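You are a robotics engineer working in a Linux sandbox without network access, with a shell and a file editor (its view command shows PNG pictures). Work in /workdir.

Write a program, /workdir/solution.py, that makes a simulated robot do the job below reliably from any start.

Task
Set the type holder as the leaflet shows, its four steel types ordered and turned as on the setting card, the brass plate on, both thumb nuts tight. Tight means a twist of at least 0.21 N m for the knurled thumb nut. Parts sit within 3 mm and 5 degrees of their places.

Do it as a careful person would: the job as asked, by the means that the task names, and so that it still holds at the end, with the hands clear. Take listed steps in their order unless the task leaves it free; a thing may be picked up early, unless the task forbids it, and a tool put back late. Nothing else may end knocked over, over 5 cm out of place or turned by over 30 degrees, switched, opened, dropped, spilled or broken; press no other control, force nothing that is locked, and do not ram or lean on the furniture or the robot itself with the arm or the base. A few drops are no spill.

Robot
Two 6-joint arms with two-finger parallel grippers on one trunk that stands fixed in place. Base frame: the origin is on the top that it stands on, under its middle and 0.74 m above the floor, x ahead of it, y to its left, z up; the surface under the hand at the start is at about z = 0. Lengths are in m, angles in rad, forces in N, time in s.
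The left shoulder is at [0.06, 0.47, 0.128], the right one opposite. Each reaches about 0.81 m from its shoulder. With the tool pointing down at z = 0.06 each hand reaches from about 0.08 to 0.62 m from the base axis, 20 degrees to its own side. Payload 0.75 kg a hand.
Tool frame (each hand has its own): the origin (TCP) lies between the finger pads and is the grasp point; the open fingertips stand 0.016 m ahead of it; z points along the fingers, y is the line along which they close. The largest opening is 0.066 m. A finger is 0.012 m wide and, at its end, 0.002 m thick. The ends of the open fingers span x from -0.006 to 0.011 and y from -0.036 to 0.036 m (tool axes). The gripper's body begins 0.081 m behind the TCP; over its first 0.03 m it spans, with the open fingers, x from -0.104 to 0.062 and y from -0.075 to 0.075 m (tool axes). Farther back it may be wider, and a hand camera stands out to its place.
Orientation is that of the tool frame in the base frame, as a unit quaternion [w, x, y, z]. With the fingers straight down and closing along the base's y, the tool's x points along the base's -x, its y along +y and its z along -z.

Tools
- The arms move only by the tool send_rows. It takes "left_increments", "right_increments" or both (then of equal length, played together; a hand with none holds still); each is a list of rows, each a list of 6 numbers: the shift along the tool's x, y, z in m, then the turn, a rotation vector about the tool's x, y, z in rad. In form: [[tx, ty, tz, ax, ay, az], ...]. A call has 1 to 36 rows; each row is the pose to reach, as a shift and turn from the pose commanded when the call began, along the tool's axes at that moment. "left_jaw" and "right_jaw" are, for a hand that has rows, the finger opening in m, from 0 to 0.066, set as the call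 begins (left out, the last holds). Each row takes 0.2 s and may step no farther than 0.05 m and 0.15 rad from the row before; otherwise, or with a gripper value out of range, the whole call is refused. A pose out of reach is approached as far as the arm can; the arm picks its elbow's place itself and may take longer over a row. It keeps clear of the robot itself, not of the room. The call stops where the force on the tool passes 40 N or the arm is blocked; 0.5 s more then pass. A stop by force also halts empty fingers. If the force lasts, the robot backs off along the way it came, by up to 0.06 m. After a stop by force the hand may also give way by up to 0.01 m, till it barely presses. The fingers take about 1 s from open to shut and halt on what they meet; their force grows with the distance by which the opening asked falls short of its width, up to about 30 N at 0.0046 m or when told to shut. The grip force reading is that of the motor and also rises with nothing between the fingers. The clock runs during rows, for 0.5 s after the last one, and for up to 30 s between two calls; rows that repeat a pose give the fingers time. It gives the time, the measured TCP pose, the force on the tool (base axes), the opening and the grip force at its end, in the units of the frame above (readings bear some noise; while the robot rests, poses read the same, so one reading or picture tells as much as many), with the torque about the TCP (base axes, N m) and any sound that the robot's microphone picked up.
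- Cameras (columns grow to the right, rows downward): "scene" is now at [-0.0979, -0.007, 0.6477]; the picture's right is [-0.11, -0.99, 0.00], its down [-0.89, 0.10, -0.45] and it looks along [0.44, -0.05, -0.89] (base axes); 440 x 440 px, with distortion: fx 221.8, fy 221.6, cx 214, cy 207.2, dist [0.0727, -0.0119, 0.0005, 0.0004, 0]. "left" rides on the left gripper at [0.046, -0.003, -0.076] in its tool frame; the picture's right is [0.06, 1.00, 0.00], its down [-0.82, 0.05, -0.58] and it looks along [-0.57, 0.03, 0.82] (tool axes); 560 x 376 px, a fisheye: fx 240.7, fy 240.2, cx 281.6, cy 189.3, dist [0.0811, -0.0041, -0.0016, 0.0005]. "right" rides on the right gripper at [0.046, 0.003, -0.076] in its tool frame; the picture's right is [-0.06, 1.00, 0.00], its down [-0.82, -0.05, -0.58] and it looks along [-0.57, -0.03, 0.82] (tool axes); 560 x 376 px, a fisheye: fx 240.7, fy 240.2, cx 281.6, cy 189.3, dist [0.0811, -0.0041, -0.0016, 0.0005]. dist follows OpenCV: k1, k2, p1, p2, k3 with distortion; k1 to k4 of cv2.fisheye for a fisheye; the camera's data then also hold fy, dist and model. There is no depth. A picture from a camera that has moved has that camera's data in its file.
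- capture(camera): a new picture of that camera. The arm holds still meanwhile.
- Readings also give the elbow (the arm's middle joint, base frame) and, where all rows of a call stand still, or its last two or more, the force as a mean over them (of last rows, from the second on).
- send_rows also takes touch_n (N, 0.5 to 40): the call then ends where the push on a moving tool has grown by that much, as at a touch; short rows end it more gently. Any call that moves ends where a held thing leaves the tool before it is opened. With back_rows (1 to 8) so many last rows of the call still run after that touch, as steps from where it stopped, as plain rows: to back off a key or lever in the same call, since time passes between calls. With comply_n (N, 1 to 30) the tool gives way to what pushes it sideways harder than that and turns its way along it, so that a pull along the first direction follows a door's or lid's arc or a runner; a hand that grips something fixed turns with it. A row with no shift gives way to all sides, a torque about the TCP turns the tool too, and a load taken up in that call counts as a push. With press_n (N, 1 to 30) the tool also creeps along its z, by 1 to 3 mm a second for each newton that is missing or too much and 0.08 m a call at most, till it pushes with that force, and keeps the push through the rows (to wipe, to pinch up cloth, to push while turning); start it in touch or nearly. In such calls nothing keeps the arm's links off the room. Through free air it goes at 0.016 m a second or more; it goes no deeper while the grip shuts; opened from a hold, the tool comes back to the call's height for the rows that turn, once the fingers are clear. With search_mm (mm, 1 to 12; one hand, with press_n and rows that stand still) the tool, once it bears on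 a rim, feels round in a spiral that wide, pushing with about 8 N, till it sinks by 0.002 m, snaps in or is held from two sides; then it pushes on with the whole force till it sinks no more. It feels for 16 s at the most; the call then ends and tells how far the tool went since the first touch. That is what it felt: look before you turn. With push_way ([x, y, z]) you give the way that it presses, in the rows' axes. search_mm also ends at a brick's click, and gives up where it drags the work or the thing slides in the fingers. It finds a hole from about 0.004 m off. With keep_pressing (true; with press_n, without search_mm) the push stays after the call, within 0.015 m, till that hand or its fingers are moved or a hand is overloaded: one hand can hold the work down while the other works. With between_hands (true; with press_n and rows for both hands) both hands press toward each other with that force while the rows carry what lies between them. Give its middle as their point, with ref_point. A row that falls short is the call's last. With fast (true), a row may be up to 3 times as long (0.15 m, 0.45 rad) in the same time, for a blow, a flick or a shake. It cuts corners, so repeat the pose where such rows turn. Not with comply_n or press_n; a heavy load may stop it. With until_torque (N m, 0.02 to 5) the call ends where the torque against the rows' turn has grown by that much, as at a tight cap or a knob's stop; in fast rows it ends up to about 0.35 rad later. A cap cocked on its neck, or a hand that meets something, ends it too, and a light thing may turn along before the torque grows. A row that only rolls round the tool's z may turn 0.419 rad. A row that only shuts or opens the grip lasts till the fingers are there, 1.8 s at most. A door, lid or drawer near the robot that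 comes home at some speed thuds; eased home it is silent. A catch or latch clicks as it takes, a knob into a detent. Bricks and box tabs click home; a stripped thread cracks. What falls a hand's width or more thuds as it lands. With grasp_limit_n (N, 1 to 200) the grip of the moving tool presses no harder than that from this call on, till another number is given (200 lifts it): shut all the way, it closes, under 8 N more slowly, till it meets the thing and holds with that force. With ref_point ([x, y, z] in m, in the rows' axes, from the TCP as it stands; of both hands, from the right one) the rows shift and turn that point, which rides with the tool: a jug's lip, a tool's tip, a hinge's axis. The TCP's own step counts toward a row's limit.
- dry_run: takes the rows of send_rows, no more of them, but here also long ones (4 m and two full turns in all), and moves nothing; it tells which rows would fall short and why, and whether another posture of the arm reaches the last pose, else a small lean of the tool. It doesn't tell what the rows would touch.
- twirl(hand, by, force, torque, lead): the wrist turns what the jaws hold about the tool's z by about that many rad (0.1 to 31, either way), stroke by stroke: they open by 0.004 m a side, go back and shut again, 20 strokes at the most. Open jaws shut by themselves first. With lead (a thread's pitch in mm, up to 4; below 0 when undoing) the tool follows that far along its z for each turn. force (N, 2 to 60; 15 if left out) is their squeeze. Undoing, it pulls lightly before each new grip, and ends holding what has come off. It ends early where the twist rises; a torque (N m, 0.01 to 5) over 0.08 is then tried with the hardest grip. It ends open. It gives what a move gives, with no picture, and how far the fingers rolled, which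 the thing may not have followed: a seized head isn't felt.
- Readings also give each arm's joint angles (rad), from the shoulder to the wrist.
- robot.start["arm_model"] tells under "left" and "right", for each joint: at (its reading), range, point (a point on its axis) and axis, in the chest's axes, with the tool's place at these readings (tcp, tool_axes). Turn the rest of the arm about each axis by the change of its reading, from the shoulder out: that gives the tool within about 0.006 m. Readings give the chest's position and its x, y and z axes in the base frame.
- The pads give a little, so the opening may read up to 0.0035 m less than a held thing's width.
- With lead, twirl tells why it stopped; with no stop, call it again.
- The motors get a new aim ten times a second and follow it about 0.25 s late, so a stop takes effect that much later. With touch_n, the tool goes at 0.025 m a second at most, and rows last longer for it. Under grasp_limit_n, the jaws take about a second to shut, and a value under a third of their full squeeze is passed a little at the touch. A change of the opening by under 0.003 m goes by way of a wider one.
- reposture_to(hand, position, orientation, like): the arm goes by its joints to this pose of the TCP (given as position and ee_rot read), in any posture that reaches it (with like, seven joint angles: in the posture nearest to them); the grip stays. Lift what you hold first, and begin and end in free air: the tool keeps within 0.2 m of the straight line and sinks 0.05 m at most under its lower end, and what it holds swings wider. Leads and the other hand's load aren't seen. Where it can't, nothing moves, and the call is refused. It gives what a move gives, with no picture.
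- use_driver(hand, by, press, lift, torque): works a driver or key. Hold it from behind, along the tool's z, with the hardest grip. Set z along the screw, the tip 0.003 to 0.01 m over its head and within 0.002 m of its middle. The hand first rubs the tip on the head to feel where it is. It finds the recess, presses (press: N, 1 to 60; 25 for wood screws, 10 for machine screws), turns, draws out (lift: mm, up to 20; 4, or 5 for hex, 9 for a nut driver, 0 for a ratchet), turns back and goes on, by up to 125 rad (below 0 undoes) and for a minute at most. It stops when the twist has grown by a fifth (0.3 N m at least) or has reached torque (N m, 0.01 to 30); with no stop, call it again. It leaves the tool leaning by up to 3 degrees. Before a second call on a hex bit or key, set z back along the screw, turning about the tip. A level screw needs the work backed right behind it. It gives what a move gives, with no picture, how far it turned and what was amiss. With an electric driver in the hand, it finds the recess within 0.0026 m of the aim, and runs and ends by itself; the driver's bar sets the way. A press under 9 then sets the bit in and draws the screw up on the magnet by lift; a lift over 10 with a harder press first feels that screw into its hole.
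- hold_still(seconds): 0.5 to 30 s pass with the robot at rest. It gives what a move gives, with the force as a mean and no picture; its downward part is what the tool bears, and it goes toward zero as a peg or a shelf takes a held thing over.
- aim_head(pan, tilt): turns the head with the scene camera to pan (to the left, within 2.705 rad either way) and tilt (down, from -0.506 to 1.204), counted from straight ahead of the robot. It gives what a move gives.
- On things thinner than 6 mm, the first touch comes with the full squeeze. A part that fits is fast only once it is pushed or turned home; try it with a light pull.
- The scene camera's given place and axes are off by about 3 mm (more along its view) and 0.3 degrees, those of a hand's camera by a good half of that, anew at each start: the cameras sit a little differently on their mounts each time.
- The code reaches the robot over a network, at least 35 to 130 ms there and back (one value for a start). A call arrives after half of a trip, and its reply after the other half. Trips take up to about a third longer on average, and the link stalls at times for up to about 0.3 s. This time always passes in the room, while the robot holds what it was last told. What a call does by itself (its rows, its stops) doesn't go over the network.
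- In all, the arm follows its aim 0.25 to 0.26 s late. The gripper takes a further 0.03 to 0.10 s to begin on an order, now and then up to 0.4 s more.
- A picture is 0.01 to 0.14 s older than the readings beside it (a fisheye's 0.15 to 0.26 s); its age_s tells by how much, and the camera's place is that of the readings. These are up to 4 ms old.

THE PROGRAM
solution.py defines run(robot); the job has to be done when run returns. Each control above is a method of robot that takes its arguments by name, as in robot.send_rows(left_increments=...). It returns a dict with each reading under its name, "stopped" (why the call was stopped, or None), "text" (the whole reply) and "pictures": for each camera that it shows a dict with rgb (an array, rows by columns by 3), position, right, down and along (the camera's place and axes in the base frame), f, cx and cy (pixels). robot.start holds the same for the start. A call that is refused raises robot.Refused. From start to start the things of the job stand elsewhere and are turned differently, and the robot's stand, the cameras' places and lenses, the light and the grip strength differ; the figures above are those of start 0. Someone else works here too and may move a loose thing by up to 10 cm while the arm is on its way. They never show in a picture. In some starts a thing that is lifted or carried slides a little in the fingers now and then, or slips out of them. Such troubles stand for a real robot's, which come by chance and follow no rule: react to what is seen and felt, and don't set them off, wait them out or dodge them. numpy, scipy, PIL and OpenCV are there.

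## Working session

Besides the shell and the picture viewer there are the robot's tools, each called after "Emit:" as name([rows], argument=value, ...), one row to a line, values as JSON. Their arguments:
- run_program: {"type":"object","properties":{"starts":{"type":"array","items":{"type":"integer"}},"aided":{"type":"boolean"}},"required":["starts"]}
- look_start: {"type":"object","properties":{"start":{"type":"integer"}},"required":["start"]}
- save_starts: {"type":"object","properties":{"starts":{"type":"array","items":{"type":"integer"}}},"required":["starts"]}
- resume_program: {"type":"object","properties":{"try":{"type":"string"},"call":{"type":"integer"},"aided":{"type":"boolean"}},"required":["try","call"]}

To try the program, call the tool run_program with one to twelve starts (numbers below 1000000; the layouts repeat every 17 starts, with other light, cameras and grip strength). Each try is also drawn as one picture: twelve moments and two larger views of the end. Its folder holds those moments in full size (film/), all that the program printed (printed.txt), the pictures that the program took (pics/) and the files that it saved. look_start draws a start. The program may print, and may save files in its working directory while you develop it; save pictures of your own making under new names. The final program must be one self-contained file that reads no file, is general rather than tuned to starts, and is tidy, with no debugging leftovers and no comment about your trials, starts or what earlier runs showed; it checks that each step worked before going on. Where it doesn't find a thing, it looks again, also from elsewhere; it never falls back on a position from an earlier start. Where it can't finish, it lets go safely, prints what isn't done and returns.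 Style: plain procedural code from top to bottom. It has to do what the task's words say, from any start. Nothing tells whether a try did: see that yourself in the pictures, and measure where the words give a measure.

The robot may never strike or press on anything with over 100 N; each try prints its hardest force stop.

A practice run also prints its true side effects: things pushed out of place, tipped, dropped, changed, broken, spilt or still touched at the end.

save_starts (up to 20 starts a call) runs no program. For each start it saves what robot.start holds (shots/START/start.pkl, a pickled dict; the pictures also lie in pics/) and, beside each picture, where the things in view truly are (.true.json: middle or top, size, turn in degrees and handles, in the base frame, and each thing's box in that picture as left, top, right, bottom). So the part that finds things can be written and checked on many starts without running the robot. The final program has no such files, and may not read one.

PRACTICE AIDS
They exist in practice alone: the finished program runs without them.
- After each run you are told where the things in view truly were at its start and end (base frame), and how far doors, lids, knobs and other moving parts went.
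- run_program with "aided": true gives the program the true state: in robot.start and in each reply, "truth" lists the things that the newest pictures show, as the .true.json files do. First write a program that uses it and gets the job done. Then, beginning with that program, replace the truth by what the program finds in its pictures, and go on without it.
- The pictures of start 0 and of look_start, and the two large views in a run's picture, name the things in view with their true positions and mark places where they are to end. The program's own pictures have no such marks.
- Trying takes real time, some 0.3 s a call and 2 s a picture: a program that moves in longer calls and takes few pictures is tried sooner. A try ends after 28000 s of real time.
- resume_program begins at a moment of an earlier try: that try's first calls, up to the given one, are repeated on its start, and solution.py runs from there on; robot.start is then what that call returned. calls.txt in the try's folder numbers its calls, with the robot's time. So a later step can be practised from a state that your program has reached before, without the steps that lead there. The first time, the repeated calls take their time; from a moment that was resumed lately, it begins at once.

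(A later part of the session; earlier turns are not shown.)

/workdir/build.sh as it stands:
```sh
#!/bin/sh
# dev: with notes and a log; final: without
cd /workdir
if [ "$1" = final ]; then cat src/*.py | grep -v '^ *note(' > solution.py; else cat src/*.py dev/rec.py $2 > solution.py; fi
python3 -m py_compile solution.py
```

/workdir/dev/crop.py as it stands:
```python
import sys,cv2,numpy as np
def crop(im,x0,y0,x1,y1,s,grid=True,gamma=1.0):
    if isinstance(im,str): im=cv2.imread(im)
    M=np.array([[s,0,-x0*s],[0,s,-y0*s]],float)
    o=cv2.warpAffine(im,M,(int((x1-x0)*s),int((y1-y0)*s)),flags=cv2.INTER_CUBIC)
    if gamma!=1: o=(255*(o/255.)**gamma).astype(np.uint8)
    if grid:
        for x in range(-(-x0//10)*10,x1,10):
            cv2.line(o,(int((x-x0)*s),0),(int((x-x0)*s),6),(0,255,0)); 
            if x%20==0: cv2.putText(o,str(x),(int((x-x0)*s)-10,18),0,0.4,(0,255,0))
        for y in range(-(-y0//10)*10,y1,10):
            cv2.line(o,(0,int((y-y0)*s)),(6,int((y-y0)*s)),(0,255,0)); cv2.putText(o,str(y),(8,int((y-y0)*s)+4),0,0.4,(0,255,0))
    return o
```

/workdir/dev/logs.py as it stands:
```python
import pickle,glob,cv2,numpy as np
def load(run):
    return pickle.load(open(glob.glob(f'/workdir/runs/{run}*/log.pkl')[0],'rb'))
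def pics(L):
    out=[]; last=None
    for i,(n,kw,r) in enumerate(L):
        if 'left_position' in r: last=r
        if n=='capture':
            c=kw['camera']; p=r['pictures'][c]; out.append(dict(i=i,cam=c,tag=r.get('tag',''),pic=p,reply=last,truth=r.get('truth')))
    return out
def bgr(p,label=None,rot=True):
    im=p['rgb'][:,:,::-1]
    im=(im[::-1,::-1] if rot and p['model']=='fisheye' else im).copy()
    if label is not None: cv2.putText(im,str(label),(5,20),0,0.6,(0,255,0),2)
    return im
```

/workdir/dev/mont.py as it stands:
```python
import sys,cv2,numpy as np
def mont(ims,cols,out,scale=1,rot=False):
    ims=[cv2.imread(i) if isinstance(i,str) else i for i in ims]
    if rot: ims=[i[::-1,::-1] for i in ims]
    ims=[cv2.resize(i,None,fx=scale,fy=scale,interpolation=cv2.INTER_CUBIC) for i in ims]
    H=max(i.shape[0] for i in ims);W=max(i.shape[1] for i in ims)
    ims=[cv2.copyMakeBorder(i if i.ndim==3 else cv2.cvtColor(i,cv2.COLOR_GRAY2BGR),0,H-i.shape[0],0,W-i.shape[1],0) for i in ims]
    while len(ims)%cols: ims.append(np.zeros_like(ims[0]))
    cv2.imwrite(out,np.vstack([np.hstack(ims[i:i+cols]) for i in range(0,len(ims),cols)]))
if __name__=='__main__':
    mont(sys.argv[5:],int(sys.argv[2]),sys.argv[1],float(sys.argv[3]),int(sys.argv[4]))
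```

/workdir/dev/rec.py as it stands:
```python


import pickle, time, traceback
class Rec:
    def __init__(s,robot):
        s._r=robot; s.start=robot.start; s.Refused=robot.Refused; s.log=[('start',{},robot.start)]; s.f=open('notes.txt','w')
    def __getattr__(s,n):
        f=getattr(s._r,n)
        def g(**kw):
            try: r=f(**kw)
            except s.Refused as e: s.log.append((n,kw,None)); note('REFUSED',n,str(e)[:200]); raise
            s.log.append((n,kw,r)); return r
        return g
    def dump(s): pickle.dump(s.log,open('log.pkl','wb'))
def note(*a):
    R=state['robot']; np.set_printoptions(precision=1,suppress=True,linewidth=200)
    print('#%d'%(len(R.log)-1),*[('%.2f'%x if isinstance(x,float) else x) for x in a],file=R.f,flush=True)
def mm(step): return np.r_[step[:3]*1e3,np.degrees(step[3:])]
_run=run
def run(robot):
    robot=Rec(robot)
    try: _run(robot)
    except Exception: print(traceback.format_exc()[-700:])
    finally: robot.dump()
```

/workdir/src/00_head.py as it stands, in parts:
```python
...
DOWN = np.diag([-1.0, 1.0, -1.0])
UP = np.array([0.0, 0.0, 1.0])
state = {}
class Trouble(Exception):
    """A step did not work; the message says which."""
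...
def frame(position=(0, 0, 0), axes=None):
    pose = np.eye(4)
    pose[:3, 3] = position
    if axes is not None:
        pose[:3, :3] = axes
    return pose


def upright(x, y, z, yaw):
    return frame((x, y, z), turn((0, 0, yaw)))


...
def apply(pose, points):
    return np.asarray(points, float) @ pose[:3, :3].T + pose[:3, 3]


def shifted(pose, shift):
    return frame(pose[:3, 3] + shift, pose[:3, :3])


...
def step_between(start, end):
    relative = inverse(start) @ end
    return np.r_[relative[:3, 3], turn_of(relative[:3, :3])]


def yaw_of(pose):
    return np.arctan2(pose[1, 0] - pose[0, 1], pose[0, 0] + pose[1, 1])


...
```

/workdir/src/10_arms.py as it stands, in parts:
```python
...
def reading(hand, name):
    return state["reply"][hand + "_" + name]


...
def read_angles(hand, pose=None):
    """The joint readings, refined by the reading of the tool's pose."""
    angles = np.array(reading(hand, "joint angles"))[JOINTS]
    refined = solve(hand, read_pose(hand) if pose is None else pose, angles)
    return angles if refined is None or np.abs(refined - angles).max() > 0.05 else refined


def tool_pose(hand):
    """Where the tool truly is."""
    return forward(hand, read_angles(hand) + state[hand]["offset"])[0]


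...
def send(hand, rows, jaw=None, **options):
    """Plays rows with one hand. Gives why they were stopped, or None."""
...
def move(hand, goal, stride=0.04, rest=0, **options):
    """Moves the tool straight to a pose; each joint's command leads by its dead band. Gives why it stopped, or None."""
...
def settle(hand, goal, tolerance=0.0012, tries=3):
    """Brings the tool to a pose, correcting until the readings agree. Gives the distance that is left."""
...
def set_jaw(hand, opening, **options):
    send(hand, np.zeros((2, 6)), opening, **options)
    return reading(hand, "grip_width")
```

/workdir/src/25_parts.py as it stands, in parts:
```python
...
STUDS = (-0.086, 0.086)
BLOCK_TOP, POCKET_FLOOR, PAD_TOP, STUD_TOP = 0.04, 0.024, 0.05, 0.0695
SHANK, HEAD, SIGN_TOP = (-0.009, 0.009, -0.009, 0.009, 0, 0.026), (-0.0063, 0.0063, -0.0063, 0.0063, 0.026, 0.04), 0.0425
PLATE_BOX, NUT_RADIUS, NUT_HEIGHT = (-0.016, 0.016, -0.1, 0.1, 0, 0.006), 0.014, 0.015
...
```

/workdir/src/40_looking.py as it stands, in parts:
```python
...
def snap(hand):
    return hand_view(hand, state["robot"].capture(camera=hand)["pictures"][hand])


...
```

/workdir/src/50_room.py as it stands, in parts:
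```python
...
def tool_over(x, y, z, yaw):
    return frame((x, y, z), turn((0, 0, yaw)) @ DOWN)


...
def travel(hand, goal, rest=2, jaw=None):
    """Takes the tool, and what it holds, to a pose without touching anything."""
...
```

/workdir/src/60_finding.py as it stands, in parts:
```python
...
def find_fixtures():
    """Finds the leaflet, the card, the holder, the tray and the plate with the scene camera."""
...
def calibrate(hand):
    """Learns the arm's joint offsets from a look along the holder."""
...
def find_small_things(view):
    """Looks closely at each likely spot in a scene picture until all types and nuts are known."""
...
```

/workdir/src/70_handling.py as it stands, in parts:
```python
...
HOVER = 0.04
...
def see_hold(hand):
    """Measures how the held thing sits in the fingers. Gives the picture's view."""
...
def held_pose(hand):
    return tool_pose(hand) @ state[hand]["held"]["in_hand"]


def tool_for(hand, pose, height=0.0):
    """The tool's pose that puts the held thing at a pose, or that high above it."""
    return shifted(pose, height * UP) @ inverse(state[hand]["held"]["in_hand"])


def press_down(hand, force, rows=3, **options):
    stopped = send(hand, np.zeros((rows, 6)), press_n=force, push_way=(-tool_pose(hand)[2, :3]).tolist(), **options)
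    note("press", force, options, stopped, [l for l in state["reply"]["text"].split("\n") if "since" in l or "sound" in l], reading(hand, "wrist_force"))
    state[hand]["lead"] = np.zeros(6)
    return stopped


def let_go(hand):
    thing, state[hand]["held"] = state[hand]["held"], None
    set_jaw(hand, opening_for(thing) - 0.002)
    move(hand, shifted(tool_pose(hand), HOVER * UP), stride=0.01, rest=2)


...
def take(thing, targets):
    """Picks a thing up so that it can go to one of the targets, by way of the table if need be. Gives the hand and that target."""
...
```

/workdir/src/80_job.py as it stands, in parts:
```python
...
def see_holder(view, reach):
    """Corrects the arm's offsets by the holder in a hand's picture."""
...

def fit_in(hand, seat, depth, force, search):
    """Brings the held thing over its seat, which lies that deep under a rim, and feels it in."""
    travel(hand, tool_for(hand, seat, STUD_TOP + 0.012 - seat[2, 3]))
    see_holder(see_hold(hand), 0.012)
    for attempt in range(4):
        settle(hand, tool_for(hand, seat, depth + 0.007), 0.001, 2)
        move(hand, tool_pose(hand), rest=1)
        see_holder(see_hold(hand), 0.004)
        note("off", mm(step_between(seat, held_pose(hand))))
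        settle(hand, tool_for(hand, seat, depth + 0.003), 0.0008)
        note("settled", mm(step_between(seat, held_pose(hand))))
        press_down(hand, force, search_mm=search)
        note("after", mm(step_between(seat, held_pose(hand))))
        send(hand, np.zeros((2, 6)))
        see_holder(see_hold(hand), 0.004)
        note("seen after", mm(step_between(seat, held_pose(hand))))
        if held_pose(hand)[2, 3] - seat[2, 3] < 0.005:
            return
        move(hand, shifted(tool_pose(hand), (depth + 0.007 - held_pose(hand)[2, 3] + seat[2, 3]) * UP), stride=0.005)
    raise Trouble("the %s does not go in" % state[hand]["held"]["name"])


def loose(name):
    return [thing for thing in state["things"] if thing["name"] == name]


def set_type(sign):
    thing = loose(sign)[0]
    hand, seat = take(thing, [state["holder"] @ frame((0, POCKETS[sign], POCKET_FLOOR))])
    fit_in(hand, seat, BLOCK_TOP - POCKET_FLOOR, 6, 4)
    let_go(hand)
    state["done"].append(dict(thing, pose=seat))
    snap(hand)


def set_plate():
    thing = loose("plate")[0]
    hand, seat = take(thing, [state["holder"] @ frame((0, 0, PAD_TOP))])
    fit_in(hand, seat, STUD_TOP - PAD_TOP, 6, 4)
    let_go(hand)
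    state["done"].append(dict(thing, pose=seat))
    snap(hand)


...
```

Emit:
run_program(starts=[2,3])

```text
start 2: the program ran to its end; ended at 635 s after 290 calls; force stops 0; side effects: th nut on the floor; picture: runs/012_start2/film.png
truly, at the start (base frame, m): steel type middle [0.157, 0.091, 0.021], turned -68.0 degrees; steel type middle [0.348, 0.159, 0.021], turned -179.0 degrees; steel type middle [0.085, 0.223, 0.021], turned 44.0 degrees; steel type middle [0.274, 0.516, 0.021], turned 60.0 degrees; brass retaining plate middle [0.213, -0.14, 0.017], turned -90.0 degrees; knurled thumb nut middle [0.131, -0.14, 0.008], turned -102.0 degrees; knurled thumb nut middle [0.273, -0.186, 0.008], turned -81.0 degrees; type holder leaflet middle [0.462, -0.129, 0.133], turned -99.0 degrees; setting card middle [0.538, 0.3, 0.089], turned -91.0 degrees
truly, at the end (base frame, m): steel type middle [0.248, 0.081, 0.045], turned -90.0 degrees; steel type middle [0.248, 0.107, 0.045], turned -90.0 degrees; steel type middle [0.248, 0.133, 0.045], turned -90.0 degrees; steel type middle [0.248, 0.159, 0.045], turned -90.0 degrees; brass retaining plate middle [0.248, 0.121, 0.053], turned -90.0 degrees; knurled thumb nut middle [0.248, 0.035, 0.068], turned 23.0 degrees; setting card middle [0.538, 0.3, 0.089], turned -91.0 degrees

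start 3: the program ran to its end; ended at 347 s after 211 calls; force stops 0; side effects: none; picture: runs/012_start3/film.png
truly, at the start (base frame, m): steel type middle [0.339, 0.423, 0.021], turned -147.0 degrees; steel type middle [0.127, 0.008, 0.021], turned -97.0 degrees; steel type middle [0.345, 0.314, 0.021], turned 132.0 degrees; steel type middle [0.299, 0.225, 0.021], turned -5.0 degrees; brass retaining plate middle [0.163, -0.19, 0.017], turned -90.0 degrees; knurled thumb nut middle [0.37, 0.128, 0.008], turned -130.0 degrees; knurled thumb nut middle [0.085, -0.233, 0.008], turned 109.0 degrees; setting card middle [0.491, 0.354, 0.089], turned -109.0 degrees; type holder leaflet middle [0.46, -0.129, 0.133], turned -86.0 degrees
truly, at the end (base frame, m): steel type middle [0.198, 0.031, 0.045], turned -90.0 degrees; steel type middle [0.198, 0.057, 0.045], turned -90.0 degrees; steel type middle [0.198, 0.083, 0.045], turned -90.0 degrees; steel type middle [0.198, 0.109, 0.045], turned -90.0 degrees; brass retaining plate middle [0.198, 0.069, 0.053], turned -90.0 degrees; knurled thumb nut middle [0.458, 0.117, 0.008], turned -124.0 degrees; knurled thumb nut middle [0.085, -0.233, 0.008], turned 109.0 degrees; setting card middle [0.491, 0.354, 0.089], turned -109.0 degrees; type holder leaflet middle [0.46, -0.129, 0.133], turned -86.0 degrees
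ion.py", line 1306, in run
    job()
    ~~~^^
  File "solution.py", line 1294, in job
    set_nut(stud)
    ~~~~~~~^^^^^^
  File "solution.py", line 1258, in set_nut
    hand, seat = take(thing, [upright(*place, yaw) for yaw in np.arange(12) * np.pi / 6])
                 ~~~~^^^^^^^^^^^^^^^^^^^^^^^^^^^^^^^^^^^^^^^^^^^^^^^^^^^^^^^^^^^^^^^^^^^^
  File "solution.py", line 1181, in take
    pick_up(thing, hand, grip)
    ~~~~~~~^^^^^^^^^^^^^^^^^^^
  File "solution.py", line 1115, in pick_up
    locate(hand, thing, 0.02)
    ~~~~~~^^^^^^^^^^^^^^^^^^^
  File "solution.py", line 1083, in locate
    raise Trouble("the %s is not where it was" % name)
<run_path>.Trouble: the nut is not where it was
```

```bash
cd /workdir && cat > dev/n.sh <<'EOF'
#!/bin/sh
# notes of a run from a pattern on, shortened
sed -n "/$2/,\$p" /workdir/runs/$1*/notes.txt | sed -e 's/stopped in row [0-9]* //; s/; the commanded pose is now the measured one//g; s/the [a-z]* tool went since the first touch/went/; s/it sank and bears again, or is held from two sides/SANK/; s/  */ /g; s/\[ /[/g' | cut -c1-${3:-230}
EOF
chmod +x dev/n.sh; dev/n.sh 012_start2 'take plate' 520; echo;  dev/n.sh 012_start3 'take plate'
```

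```text
#164 take plate right direct 0.74 lean 0.30 [214. -141.2 14. ] [249.2 118.9 50. ]
#171 locate plate [1.2 0.7 6.2 1.1 -0.6 -0.2] 0.77
#175 locate plate [0.1 0.1 0.6 0. -0.1 -0. ] 0.69
#177 shut plate right [-0.2 0.3 0.2 -0.1 0.1 -0.1] 31.70 33.20
#179 in hand [0.1 -0.1 -0.8 -0.4 0. -0. ] 0.62 width 31.70
#184 in hand [-0. -0.6 0.3 -0.3 0. 0.1] 0.57 width 31.70
#184 holder [1.2 0.3 2.6 0.2 -0.2 -0.1] 0.59
#188 in hand [-0. 0. -0. -0. -0. 0.] 0.59 width 31.70
#188 holder [-0.1 -0.3 -0.1 -0.1 -0. -0. ] 0.59
#188 off [-1.8 0.6 26.1 -0.1 0.2 0.4]
#189 settled [-0.5 0.4 22.2 -0.3 0.1 0. ]
#190 press 6 {'search_mm': 4} (right hand): SANK ['went: [-0.0004, -0.0014, -0.0023]'] [-2.8, -8.7, -4.2]
#190 after [-1. -1.2 0.7 0.6 -0.1 -0.4]
#192 in hand [0. -0.4 0.1 -1. 0. 0.2] 0.60 width 31.70
#192 holder [0.1 -0.2 0.1 -0. 0.2 -0. ] 0.63
#192 seen after [-1.2 -1.5 0.8 -0.4 -0.2 -0.1]
#195 take nut right direct 0.11 lean 0.00 [132.6 -138.5 0. ] [249.2 32.9 56. ]
#200 locate nut [-0.9 -7.9 -1.7 -0.2 0.1 -3.1] 0.57
#204 locate nut [0.3 0.1 0.7 0.1 -0. 0.2] 0.60
#205 shut nut right [0.5 -0.6 1.2 0. -0.1 -0.1] 26.50 32.80
#207 in hand [0.1 0.4 -2.1 -2.3 0. -0. ] 0.62 width 26.50
#212 in hand [-0.1 0. 0.4 0.5 0.1 0. ] 0.50 width 26.50
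#212 holder [-0.6 0.4 1. 0.1 0. 0.1] 0.78
#216 in hand [0. -1. 0.3 1.1 0. -0. ] 0.49 width 26.50
#216 holder [0.2 0.1 -0. 0. 0. -0. ] 0.77
#216 off [-0. -1.6 21.5 1.1 -0.1 0.2]
#219 settled [0. 0.3 14.7 0. 0.3 -0.2]
#220 press 4 {'search_mm': 3} (right hand): SANK ['went: [-0.0011, -0.0005, -0.0069]'] [0.6, 1.5, -0.2]
#220 after [-1.5 0.4 6. 1.4 0.1 -0.2]
#222 in hand [-0.1 1. -1.2 -2.9 0.1 0. ] 0.59 width 26.50
#222 holder [-0.2 0. 0.2 0. -0. 0. ] 0.77
#222 seen after [-1.5 1.4 4.7 -1.5 0.2 -0.2]
#223 twirl None ['time_s: 338.3', 'fingers rolled: 6.004', 'strokes: 3'] [-0.2 -1.2 5.9 0. 8.5 -162.8] 41.60
#225 twirl None ['time_s: 401.5', 'fingers rolled: 3.316', 'strokes: 3'] [-1.1 0.1 6.4 -0.7 8.2 -172.2] 65.50
#227 twirl the grip shut on nothing ['time_s: 463.7', 'fingers rolled: 1.047', 'strokes: 1', 'stopped: the grip shut on nothing'] [2.2 -2.9 -4.9 -1.5 4.2 -110.5] 30.00
#231 take nut right relay 0.14 lean 0.00 [271.7 -188. 0. ] [120. 0. 0.]
#236 locate nut [-0.2 -1. -1.7 -0.2 0.2 -5.1] 0.59
#240 locate nut [-1. 0.9 0.2 0. -0. 0.8] 0.62
#242 shut nut right [0. -0.7 -1. 0.1 -0.3 -0.3] 26.60 32.90
#244 in hand [-0.1 -0.5 -0.2 -2.2 -0. 0. ] 0.56 width 26.60
#249 in hand [0.2 0.2 -0.4 -0. -0. -0. ] 0.59 width 26.60
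#251 press 2 {} None [] [0.9, 0.4, 6.0]
#251 put down [-0.1 1.2 0. -0.1 -0.1 -0. ]
#253 take nut left direct 0.12 lean 0.00 [119.9 1.2 0. ] [249.1 204.9 56. ]
#260 locate nut [-1.7 0.9 -0.3 0. -0. -0.5] 0.58
#265 locate nut [0.9 -1.8 -1.4 0.2 0. -2.3] 0.59
#268 shut nut left [0.6 0.4 1. 0.2 0.2 -0.1] 26.60 33.20
#270 in hand [-0. 0.1 -0.2 0.9 -0. -0. ] 0.63 width 26.60
#275 in hand [-0.4 0. 0.6 -1.6 -0.1 -0.1] 0.57 width 26.60
#275 holder [0.5 -0.1 1.6 -0. 0. -0. ] 0.77
#278 in hand [0. -0.6 -0.7 -0.9 0. 0. ] 0.58 width 26.60
#278 holder [0.1 0.1 -0.1 0. -0. -0. ] 0.76
#278 off [-0.5 -0.2 20. -1. 0.1 -0.3]
#279 settled [0.2 0.3 16.6 -0. -0.1 0.2]
#280 press 4 {} None [] [1.0, -0.2, 1.8]
#280 after [3. -4.1 13. -0.6 -0.4 0.3]
#282 in hand [-0. -0. -0.8 0.5 -0. -0. ] 0.44 width 26.60
#282 holder [-0.1 -0.1 -0.1 0. 0. -0. ] 0.74
#282 seen after [3. -4. 12. -0.1 -0.5 0.4]
#283 twirl the grip shut on nothing ['time_s: 625.5', 'heard: thud, thud', 'fingers rolled: 4.259', 'strokes: 3', 'stopped: the grip shut on nothing'] [-6.3 -6.5 7.7 1.1 2.1 -44.6] 5.40

#169 take plate right direct 0.30 lean 0.00 [163. -192.6 14. ] [199.2 69.2 50. ]
#176 locate plate [-2.4 1.2 -1.7 -0.1 0.1 0.2] 0.80
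#181 locate plate [-0.8 0.5 0.3 0.2 -0. 0.1] 0.73
#184 shut plate right [0.3 -0.4 0.6 -0. -0.3 0.3] 31.90 29.60
#186 in hand [0.2 -0.4 0.1 0.2 0. 0.2] 0.60 width 31.90
#191 in hand [-0. -0.3 0. -0.3 -0. -0. ] 0.60 width 31.90
#191 holder [0.9 -0.8 2.2 -0. -0.1 -0. ] 0.67
#195 in hand [0. 0. -0. -0.3 -0. 0. ] 0.60 width 31.90
#195 holder [-0.1 0.2 0.1 -0. -0. -0. ] 0.64
#195 off [0.5 -0.4 25.7 -0.4 -0.1 0. ]
#198 settled [-1.1 -0.5 20.4 -0.4 0.1 0. ]
#199 press 6 {'search_mm': 4} (right hand): SANK ['went: [0.0022, -0.003, -0.0198]'] [-1.5, -6.2, -2.5]
#199 after [1.6 -0.8 0.1 1.3 -0.5 -0.2]
#201 in hand [0. 0.1 0.2 -1.2 0. -0. ] 0.63 width 31.90
#201 holder [-0.3 0.4 0. -0. 0.1 0. ] 0.68
#201 seen after [1.8 -1.1 0.3 0.2 -0.6 -0.3]
#204 take nut left relay 0.75 lean 0.30 [373.7 123.9 0. ] [300. 30. 0.]
#211 locate nut [-8. -2.3 -0. 0. 0. 3.4] 0.03
```

```bash
cd /workdir && cat > v/a.py <<'EOF'
exec(open('/workdir/dev/lib.py').read())
L=load('012_start2')
for i in (221,223,225,227,281,283):
    r=L[i][2]; h='right' if i<250 else 'left'; print(i,r['time_s'],r[h+'_position'],r[h+'_joint angles'],r[h+'_wrist_force'],r[h+'_ft_torque'],r[h+'_grip_width'])
print([l for l in L[221][2]['text'].split('\n') if 'allow' in l])
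mont([bgr(p['pic'],p['i']) for p in pics(L) if p['i'] in (216,222,224,226,228,282)],2,'v/a.png')
EOF
python3 v/a.py
```

```text
221 318.8 [0.2492, 0.035, 0.0797] [1.223, 0.693, 0.0, 1.018, -0.03, 1.408, -0.435] [0.2, 1.3, 0.3] [-0.05, -0.08, -0.03] 0.0265
223 338.3 [0.2499, 0.034, 0.081] [1.222, 0.688, 0.0, 1.021, -0.03, 1.408, 2.405] [0.9, 2.9, 1.0] [-0.1, 0.02, 0.04] 0.0416
225 401.5 [0.2493, 0.0354, 0.0814] [1.22, 0.707, 0.0, 0.988, -0.023, 1.438, 2.566] [0.1, 0.2, -1.1] [-0.11, -0.01, 0.07] 0.0655
227 463.7 [0.2518, 0.0323, 0.0702] [1.222, 0.71, 0.0, 1.018, -0.042, 1.412, 1.492] [1.5, -1.5, -1.4] [-0.11, 0.0, 0.15] 0.03
281 559.9 [0.2483, 0.2025, 0.0883] [0.942, 0.019, 0.0, 2.033, 0.03, 1.11, -0.602] [1.0, 0.4, 1.8] [0.04, 0.06, -0.05] 0.0266
283 625.5 [0.24, 0.1988, 0.084] [0.969, 0.042, 0.0, 2.023, 0.03, 1.133, -1.361] [0.1, -0.1, 1.6] [-0.04, 0.09, -0.03] 0.0054
["right joints allow a turn about the tool's z of: [3.491, -2.618]"]
```

View /workdir/v/a.png

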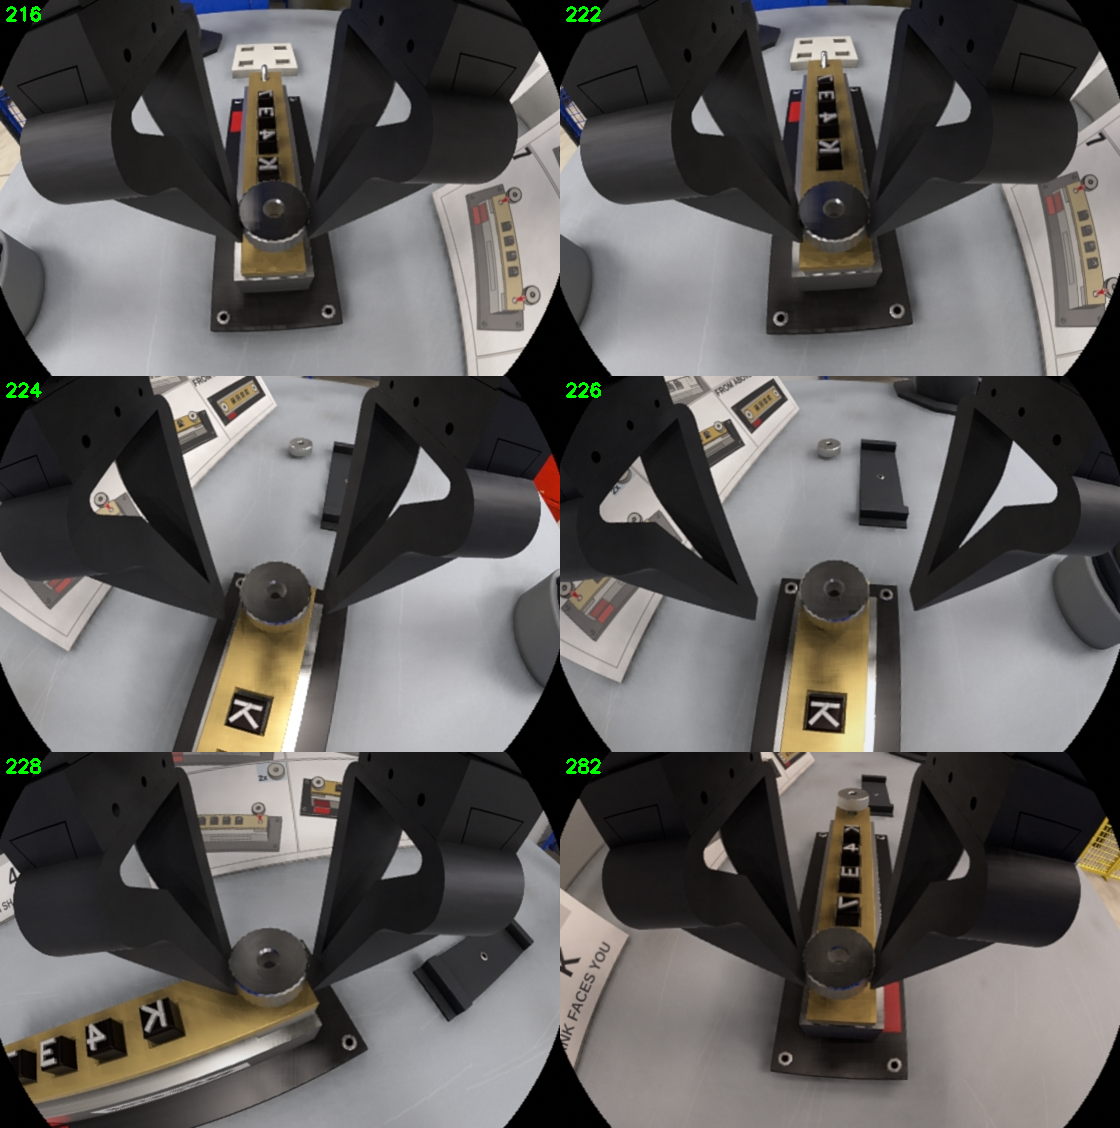

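```bash
cd /workdir && cat > solution.py <<'EOF'
import numpy as np
def run(robot):
    def show(r,t):
        c=robot.capture(camera='right'); n=[(t['centre'],t.get('yaw')) for t in c['truth'] if 'nut' in t['name'] and t['centre'][2]>.03]
        print(t,r['time_s'],r['right_position'],r['right_joint angles'][6],r['right_wrist_force'],r['right_ft_torque'][2],r['right_grip_width'],(r['stopped'] or '')[:60],[l for l in r['text'].split('\n') if 'heard' in l],n)
    z=[[0]*6]
    def roll(a,step=.4,**k):
        n=int(abs(a)/step)+1
        return robot.send_rows(right_increments=[[0,0,0,0,0,a*i/n] for i in range(1,n+1)],**k)
    show(robot.start,'start')
    r=roll(3.0,press_n=3,until_torque=.3); show(r,'turn')
    for k in range(5):
        robot.send_rows(right_increments=z,right_jaw=.038)
        r=roll(-2.6-r['right_joint angles'][6])
        r=robot.send_rows(right_increments=z,right_jaw=0.0)
        r=roll(5.2,press_n=3,until_torque=.3); show(r,'turn')
EOF
```

```text
(no output)
```

Emit:
resume_program(try="012_start2", call=221, aided=true)

```text
start 2: the program ran to its end; ended at 363 s after 28 calls; force stops 2, the hardest at 46 N; side effects: none; picture: runs/013_start2/film.png
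truly, at the start (base frame, m): steel type middle [0.157, 0.091, 0.021], turned -68.0 degrees; steel type middle [0.348, 0.159, 0.021], turned -179.0 degrees; steel type middle [0.085, 0.223, 0.021], turned 44.0 degrees; steel type middle [0.274, 0.516, 0.021], turned 60.0 degrees; brass retaining plate middle [0.213, -0.14, 0.017], turned -90.0 degrees; knurled thumb nut middle [0.131, -0.14, 0.008], turned -102.0 degrees; knurled thumb nut middle [0.273, -0.186, 0.008], turned -81.0 degrees; type holder leaflet middle [0.462, -0.129, 0.133], turned -99.0 degrees; setting card middle [0.538, 0.3, 0.089], turned -91.0 degrees
truly, at the end (base frame, m): steel type middle [0.248, 0.081, 0.045], turned -90.0 degrees; steel type middle [0.248, 0.106, 0.046], turned -90.0 degrees; steel type middle [0.248, 0.126, 0.054], turned -90.0 degrees; steel type middle [0.248, 0.15, 0.051], turned -90.0 degrees; brass retaining plate middle [0.171, 0.102, 0.003], turned -89.0 degrees; knurled thumb nut middle [0.131, -0.14, 0.008], turned -102.0 degrees; knurled thumb nut middle [0.273, -0.186, 0.008], turned -81.0 degrees; type holder leaflet middle [0.462, -0.129, 0.133], turned -99.0 degrees; setting card middle [0.538, 0.3, 0.089], turned -91.0 degrees
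start 321.4 [0.241, 0.0145, 0.0499] -0.414 [0.3, 1.5, 0.6] 0.0 0.0  [] []
turn 324.1 [0.2284, 0.011, 0.0504] 2.567 [-8.2, -13.9, 7.9] 0.31 0.0  [] []
turn 328.8 [0.2145, 0.006, 0.0511] 3.026 [1.2, 0.7, 0.6] 0.44 0.0001  [] []
turn 338.5 [0.2134, 0.0061, 0.0242] 2.63 [-0.9, -2.8, 6.1] 0.11 0.0001  [] []
turn 344.0 [0.2248, -0.0108, 0.0248] 3.026 [-1.3, -3.3, 7.3] 0.29 0.0  [] []
turn 353.3 [0.2164, -0.0153, 0.0151] 2.615 [-4.0, -5.9, 11.4] 0.15 0.0001  [] []
turn 362.5 [0.2178, -0.0154, 0.015] 2.604 [-5.2, -7.7, 8.9] 0.14 0.0  [] []
```

```bash
cd /workdir && cat > dev/ex6.py <<'EOF'
def tr(hand,t):
    r=state['reply']; c=state['robot'].capture(camera=hand); P=tool_pose(hand)[:3,3]
    n=[(t['centre'],t.get('yaw')) for t in c['truth'] if 'nut' in t['name'] and np.linalg.norm(t['centre']-P)<.04]
    note(t,r['time_s'],np.array(r[hand+'_position'])*1e3,'roll %.2f'%r[hand+'_joint angles'][6],r[hand+'_wrist_force'],'tq',r[hand+'_ft_torque'][2],r[hand+'_grip_width']*1e3,(r['stopped'] or '')[:90],[l for l in r['text'].split('\n') if 'heard' in l],n)
def set_nut(stud):
    place = apply(state["holder"], (0, stud, PAD_TOP + PLATE_BOX[5]))
    thing = min(loose("nut"), key=lambda nut: np.linalg.norm(nut["pose"][:3, 3] - place))
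    hand, seat = take(thing, [upright(*place, yaw) for yaw in np.arange(12) * np.pi / 6])
    depth = STUD_TOP - place[2]
    travel(hand, tool_for(hand, seat, STUD_TOP + 0.012 - seat[2, 3]))
    see_holder(see_hold(hand), 0.012)
    settle(hand, tool_for(hand, seat, depth + 0.007), 0.001, 2)
    move(hand, tool_pose(hand), rest=1)
    see_holder(see_hold(hand), 0.004)
    settle(hand, tool_for(hand, seat, depth + 0.003), 0.0008)
    note("settled", mm(step_between(seat, held_pose(hand))))
    press_down(hand, 4, search_mm=3)
    note("after", mm(step_between(seat, held_pose(hand)))); tr(hand,'on')
    def roll(a,step=.4,**k):
        n=int(abs(a)/step)+1
        return send(hand,[[0,0,0,0,0,a*i/n] for i in range(1,n+1)],**k)
    now=lambda:reading(hand,'joint angles')[6]
    opt=dict(press_n=3) if stud<0 else {}
    for k in range(9):
        s=roll(2.6-now(),until_torque=.3,**opt); tr(hand,'turn')
        set_jaw(hand,.038)
        if s: break
        roll(-2.6-now()); set_jaw(hand,0); tr(hand,'grip')
    state[hand]["lead"] = np.zeros(6)
    let_go(hand)
    state["done"].append(dict(thing, pose=seat))
def job():
    view = find_fixtures(); calibrate("right"); calibrate("left"); find_small_things(view)
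    set_plate()
    for stud in STUDS: set_nut(stud)
EOF
./build.sh dev dev/ex6.py
```

```text
(no output)
```

Emit:
run_program(starts=[2], aided=true)

```text
start 2: the program ran to its end; ended at 311 s after 227 calls; force stops 1, the hardest at 61 N; side effects: none; picture: runs/014_start2/film.png
truly, at the start (base frame, m): steel type middle [0.157, 0.091, 0.021], turned -68.0 degrees; steel type middle [0.348, 0.159, 0.021], turned -179.0 degrees; steel type middle [0.085, 0.223, 0.021], turned 44.0 degrees; steel type middle [0.274, 0.516, 0.021], turned 60.0 degrees; brass retaining plate middle [0.213, -0.14, 0.017], turned -90.0 degrees; knurled thumb nut middle [0.131, -0.14, 0.008], turned -102.0 degrees; knurled thumb nut middle [0.273, -0.186, 0.008], turned -81.0 degrees; type holder leaflet middle [0.462, -0.129, 0.133], turned -99.0 degrees; setting card middle [0.538, 0.3, 0.089], turned -91.0 degrees
truly, at the end (base frame, m): steel type middle [0.157, 0.091, 0.021], turned -68.0 degrees; steel type middle [0.348, 0.159, 0.021], turned -179.0 degrees; steel type middle [0.085, 0.223, 0.021], turned 44.0 degrees; steel type middle [0.274, 0.516, 0.021], turned 60.0 degrees; brass retaining plate middle [0.247, 0.121, 0.053], turned -90.0 degrees; knurled thumb nut middle [0.248, 0.035, 0.069], turned -130.0 degrees; knurled thumb nut middle [0.248, 0.205, 0.069], turned 135.0 degrees; setting card middle [0.538, 0.3, 0.089], turned -91.0 degrees; type holder leaflet middle [0.462, -0.129, 0.133], turned -99.0 degrees
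```

```bash
cd /workdir && dev/n.sh 014_start2 'take nut' | grep -v 'in hand\|holder\|locate'
```

```text
#71 take nut right direct 0.11 lean 0.00 [133.9 -137.3 -0. ] [249.9 33. 56. ]
#81 shut nut right [-0.8 -0. 1.1 -0.1 0.2 -0.2] 26.10 33.20
#95 settled [0.1 0.4 17.7 0.2 -0.2 0. ]
#96 press 4 {'search_mm': 3} None ['went: [0.0, 0.0004, -0.0006]'] [-2.6, -8.4, 8.7]
#96 after [-0.6 1.2 4.5 -1.6 -0.2 -0.6]
#97 on 144.90 [249.2 40. 76.2] roll -0.40 [-2.6, -8.4, 8.7] tq -0.09 26.10 [] [([0.248, 0.035, 0.07], -106.0)]
#99 turn 147.90 [249.7 33.2 75.2] roll 2.58 [-5.0, -14.9, 6.4] tq 0.10 26.10 [] [([0.248, 0.035, 0.069], 83.0)]
#103 grip 152.50 [224.2 32.7 75.9] roll 0.33 [0.9, 0.3, 0.5] tq 0.07 0.40 [] [([0.248, 0.035, 0.069], 49.0)]
#105 turn 154.30 [220.5 32.4 60.5] roll 2.59 [1.6, 7.0, 0.6] tq 0.07 0.40 [] [([0.248, 0.035, 0.069], 52.0)]
#109 grip 161.10 [266.2 15.4 67.5] roll -2.60 [7.8, -6.7, 3.0] tq -0.05 0.10 [] [([0.248, 0.035, 0.069], 3.0)]
#111 turn 165.30 [216.1 32. 50.2] roll 2.58 [0.2, 3.9, -0.3] tq 0.04 0.10 [] [([0.248, 0.035, 0.069], -97.0)]
#115 grip 171.80 [273.2 11.2 54.2] roll -2.60 [13.6, 0.7, 7.3] tq -0.06 0.00 [] [([0.248, 0.035, 0.068], 159.0)]
#117 turn 172.90 [268.2 5.4 56.2] roll -2.28 [-1.9, -4.2, -0.9] tq -0.07 0.00 (right hand): the torque grew by the amount asked; the commanded pose is [] [([0.248, 0.035, 0.068], 158.0)]
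#120 take nut right relay 0.12 lean 0.00 [275.7 -182.3 0. ] [150. -30. 0.]
#132 shut nut right [-0. -0.9 -0.3 0. 0.3 0.1] 26.70 32.60
#141 press 2 {} None [] [-1.2, -1.3, 6.5]
#141 put down [0.7 1.8 -0.8 0.1 -0. -0.3]
#143 take nut left direct 0.12 lean 0.00 [150.7 -28.2 0. ] [249.7 205. 56. ]
#155 shut nut left [-1. 0.8 0.7 0.1 0.2 -0. ] 26.70 32.70
#169 settled [0.1 -3.1 17.6 -0.6 -0. 0. ]
#170 press 4 {'search_mm': 3} (left hand): SANK ['went: [0.0003, 0.0004, -0.0063]'] [-0.4, 1.0, 2.4]
#170 after [2. -2.3 4.5 -0.6 -0.2 0.2]
#171 on 269.60 [245.9 203.3 79.5] roll -0.62 [-0.4, 1.0, 2.4] tq 0.00 26.50 (left hand): SANK; the comm [] [([0.248, 0.205, 0.07], -81.0)]
#173 turn 271.80 [244.6 206.8 79. ] roll -3.05 [-0.3, 2.5, 5.3] tq 0.14 26.30 [] [([0.248, 0.205, 0.069], 142.0)]
#177 grip 275.00 [246.3 204.9 79. ] roll -3.06 [2.7, 0.7, 1.1] tq 0.01 26.30 [] [([0.248, 0.205, 0.069], 142.0)]
#179 turn 275.90 [246.2 204.9 79. ] roll -3.06 [3.0, 2.6, 0.1] tq 0.06 26.30 [] [([0.248, 0.205, 0.069], 142.0)]
#183 grip 279.00 [246.2 204.7 79. ] roll -3.06 [2.0, 3.0, -0.1] tq 0.07 26.10 [] [([0.248, 0.205, 0.069], 142.0)]
#185 turn 279.90 [246.2 204.7 79. ] roll -3.06 [4.0, 2.4, 0.8] tq 0.10 26.10 [] [([0.248, 0.205, 0.069], 142.0)]
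#189 grip 283.00 [246.2 204.4 79. ] roll -3.06 [4.8, 2.4, -1.0] tq 0.05 26.40 [] [([0.248, 0.205, 0.069], 142.0)]
#191 turn 283.80 [246.2 204.4 79. ] roll -3.06 [5.1, 3.2, 0.1] tq -0.03 26.40 [] [([0.248, 0.205, 0.069], 142.0)]
#195 grip 286.90 [246.1 204.6 79.2] roll -3.06 [5.3, 5.0, 0.5] tq -0.06 26.60 [] [([0.248, 0.205, 0.069], 141.0)]
#197 turn 287.80 [246.1 204.6 79.2] roll -3.06 [6.1, 4.1, -0.3] tq 0.10 26.60 [] [([0.248, 0.205, 0.069], 141.0)]
#201 grip 291.20 [245.8 204.7 79.2] roll -3.06 [5.9, 5.0, -0.3] tq -0.02 26.20 [] [([0.248, 0.205, 0.069], 141.0)]
#203 turn 292.10 [245.8 204.7 79.2] roll -3.06 [7.7, 4.4, 0.9] tq -0.01 26.20 [] [([0.248, 0.205, 0.069], 141.0)]
#207 grip 295.40 [246. 204.3 79.1] roll -3.06 [8.3, 5.1, 2.3] tq 0.00 26.40 [] [([0.248, 0.205, 0.069], 139.0)]
#209 turn 296.20 [246. 204.3 79.1] roll -3.06 [8.3, 5.9, 0.1] tq 0.10 26.40 [] [([0.248, 0.205, 0.069], 139.0)]
#213 grip 299.40 [246. 203.8 79.6] roll -3.06 [8.7, 6.5, 0.1] tq 0.01 26.50 [] [([0.248, 0.205, 0.069], 137.0)]
#215 turn 300.40 [246. 203.8 79.6] roll -3.06 [8.1, 5.9, -0.6] tq 0.04 26.50 [] [([0.248, 0.205, 0.069], 137.0)]
#219 grip 303.70 [245.7 203.7 79.6] roll -3.06 [9.9, 5.7, -0.2] tq -0.02 26.50 [] [([0.248, 0.205, 0.069], 135.0)]
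#221 turn 304.50 [245.7 203.7 79.6] roll -3.06 [10.7, 6.7, 1.6] tq 0.06 26.50 [] [([0.248, 0.205, 0.069], 135.0)]
#225 grip 307.60 [246. 203.2 79.9] roll -3.06 [10.9, 6.2, 2.3] tq 0.01 26.90 [] [([0.248, 0.205, 0.069], 132.0)]
```

```bash
cd /workdir && python3 - <<'EOF'
s=open('src/80_job.py').read()
a=s.index('def fit_in'); b=s.index('def loose')
s=s[:a]+'''def height_over(hand, seat):
    return held_pose(hand)[2, 3] - seat[2, 3]


def fit_in(hand, seat, depth):
    """Brings the held thing over its seat, which lies that deep under a rim, and feels it in."""
    travel(hand, tool_for(hand, seat, STUD_TOP + 0.012 - seat[2, 3]))
    see_holder(see_hold(hand), 0.012)
    for attempt in range(4):
        settle(hand, tool_for(hand, seat, depth + 0.008), 0.001, 2)
        move(hand, tool_pose(hand), rest=1)
        see_holder(see_hold(hand), 0.004)
        note("off", mm(step_between(seat, held_pose(hand))))
        settle(hand, tool_for(hand, seat, depth + 0.004), 0.0008)
        note("settled", mm(step_between(seat, held_pose(hand))))
        move(hand, tool_for(hand, seat, depth - 0.006), stride=0.002)
        note("lowered", mm(step_between(seat, held_pose(hand))), reading(hand, "wrist_force"))
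        if height_over(hand, seat) > depth - 0.003:
            press_down(hand, 6, search_mm=4)
        else:
            move(hand, tool_for(hand, seat, -0.001), stride=0.003, rest=1)
        note("after", mm(step_between(seat, held_pose(hand))), reading(hand, "wrist_force"))
        see_holder(see_hold(hand), 0.004)
        note("seen after", mm(step_between(seat, held_pose(hand))))
        if height_over(hand, seat) < min(0.006, depth - 0.003):
            return
        move(hand, shifted(tool_pose(hand), (depth + 0.012 - height_over(hand, seat)) * UP), stride=0.005)
    raise Trouble("the %s does not go in" % state[hand]["held"]["name"])


'''+s[b:]
s=s.replace(', BLOCK_TOP - POCKET_FLOOR, 6, 4)',', BLOCK_TOP - POCKET_FLOOR)').replace('STUD_TOP - PAD_TOP, 6, 4)','STUD_TOP - PAD_TOP)')
a=s.index('def set_nut'); b=s.index('def job')
s=s[:a]+'''def roll_to(hand, angle, pace=0.4, **options):
    """Rolls the wrist alone to an angle, counted clockwise as seen from above."""
    by = angle - roll_of(hand)
    count = int(abs(by) / pace) + 1
    return send(hand, [(0, 0, 0, 0, 0, by * (i + 1) / count) for i in range(count)], **options)


def roll_of(hand, angles=None):
    arm = state[hand]
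    return (read_angles(hand) if angles is None else angles)[5] * np.sign(arm["axis"][5] @ arm["tool"][:3, 2])


def set_nut(stud):
    place = apply(state["holder"], (0, stud, THREAD_START))
    thing = min(loose("nut"), key=lambda nut: np.linalg.norm(nut["pose"][:3, 3] - place))
    hand, seat = take(thing, [upright(*place, yaw) for yaw in np.arange(12) * np.pi / 6])
    fit_in(hand, seat, STUD_TOP - THREAD_START)
    let_go(hand)
    state["done"].append(dict(thing, pose=seat))
    tighten(hand, state["done"][-1])


def tighten(hand, nut):
    over = tool_over(*nut["pose"][:2, 3], PAD_TOP + PLATE_BOX[5] + 0.0215, yaw_of(tool_pose(hand) @ frame(axes=DOWN)))
    move(hand, shifted(over, 0.025 * UP), jaw=0.042, rest=2)
    see_holder(snap(hand), 0.004)
    settle(hand, over, 0.001, 4)
    note("centred", mm(step_between(over, tool_pose(hand))))
    for stroke in range(12):
        roll_to(hand, -2.6, jaw=0.042)
        set_jaw(hand, 0.0, grasp_limit_n=10)
        tr(hand, "grip")
        stopped = roll_to(hand, 2.6, until_torque=0.12)
        tr(hand, "turn")
        if stopped:
            break
        set_jaw(hand, 0.042)
    set_jaw(hand, 0.042)
    roll_to(hand, -1.0)
    set_jaw(hand, 0.0, grasp_limit_n=200)
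    tr(hand, "hard")
    for step in range(14):
        send(hand, [(0, 0, 0, 0, 0, 0.02)] * 2)
        tr(hand, "step")
        if abs(reading(hand, "ft_torque")[2]) > 0.6:
            break
    set_jaw(hand, 0.042)
    move(hand, shifted(tool_pose(hand), HOVER * UP), stride=0.01, rest=2)


'''+s[b:]
open('src/80_job.py','w').write(s)
s=open('src/25_parts.py').read()
s=s.replace("BLOCK_TOP, POCKET_FLOOR, PAD_TOP, STUD_TOP = 0.04, 0.024, 0.05, 0.0695","BLOCK_TOP, POCKET_FLOOR, PAD_TOP, THREAD_START, STUD_TOP = 0.04, 0.024, 0.05, 0.062, 0.0695")
open('src/25_parts.py','w').write(s)
s=open('dev/ex6.py').read()
s=s[:s.index('def set_nut')]+s[s.index('def job'):]
open('dev/ex6.py','w').write(s)
EOF
./build.sh dev dev/ex6.py
```

```text
(no output)
```

Emit:
run_program(starts=[2], aided=true)

```text
start 2: the program ran to its end; ended at 449 s after 320 calls; force stops 1, the hardest at 61 N; side effects: none; picture: runs/015_start2/film.png
truly, at the start (base frame, m): steel type middle [0.157, 0.091, 0.021], turned -68.0 degrees; steel type middle [0.348, 0.159, 0.021], turned -179.0 degrees; steel type middle [0.085, 0.223, 0.021], turned 44.0 degrees; steel type middle [0.274, 0.516, 0.021], turned 60.0 degrees; brass retaining plate middle [0.213, -0.14, 0.017], turned -90.0 degrees; knurled thumb nut middle [0.131, -0.14, 0.008], turned -102.0 degrees; knurled thumb nut middle [0.273, -0.186, 0.008], turned -81.0 degrees; type holder leaflet middle [0.462, -0.129, 0.133], turned -99.0 degrees; setting card middle [0.538, 0.3, 0.089], turned -91.0 degrees
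truly, at the end (base frame, m): steel type middle [0.157, 0.091, 0.021], turned -68.0 degrees; steel type middle [0.348, 0.159, 0.021], turned -179.0 degrees; steel type middle [0.085, 0.223, 0.021], turned 44.0 degrees; steel type middle [0.274, 0.516, 0.021], turned 60.0 degrees; brass retaining plate middle [0.248, 0.119, 0.053], turned -90.0 degrees; knurled thumb nut middle [0.248, 0.035, 0.064], turned -118.0 degrees; knurled thumb nut middle [0.248, 0.205, 0.064], turned -58.0 degrees; setting card middle [0.538, 0.3, 0.089], turned -91.0 degrees; type holder leaflet middle [0.462, -0.129, 0.133], turned -99.0 degrees
```

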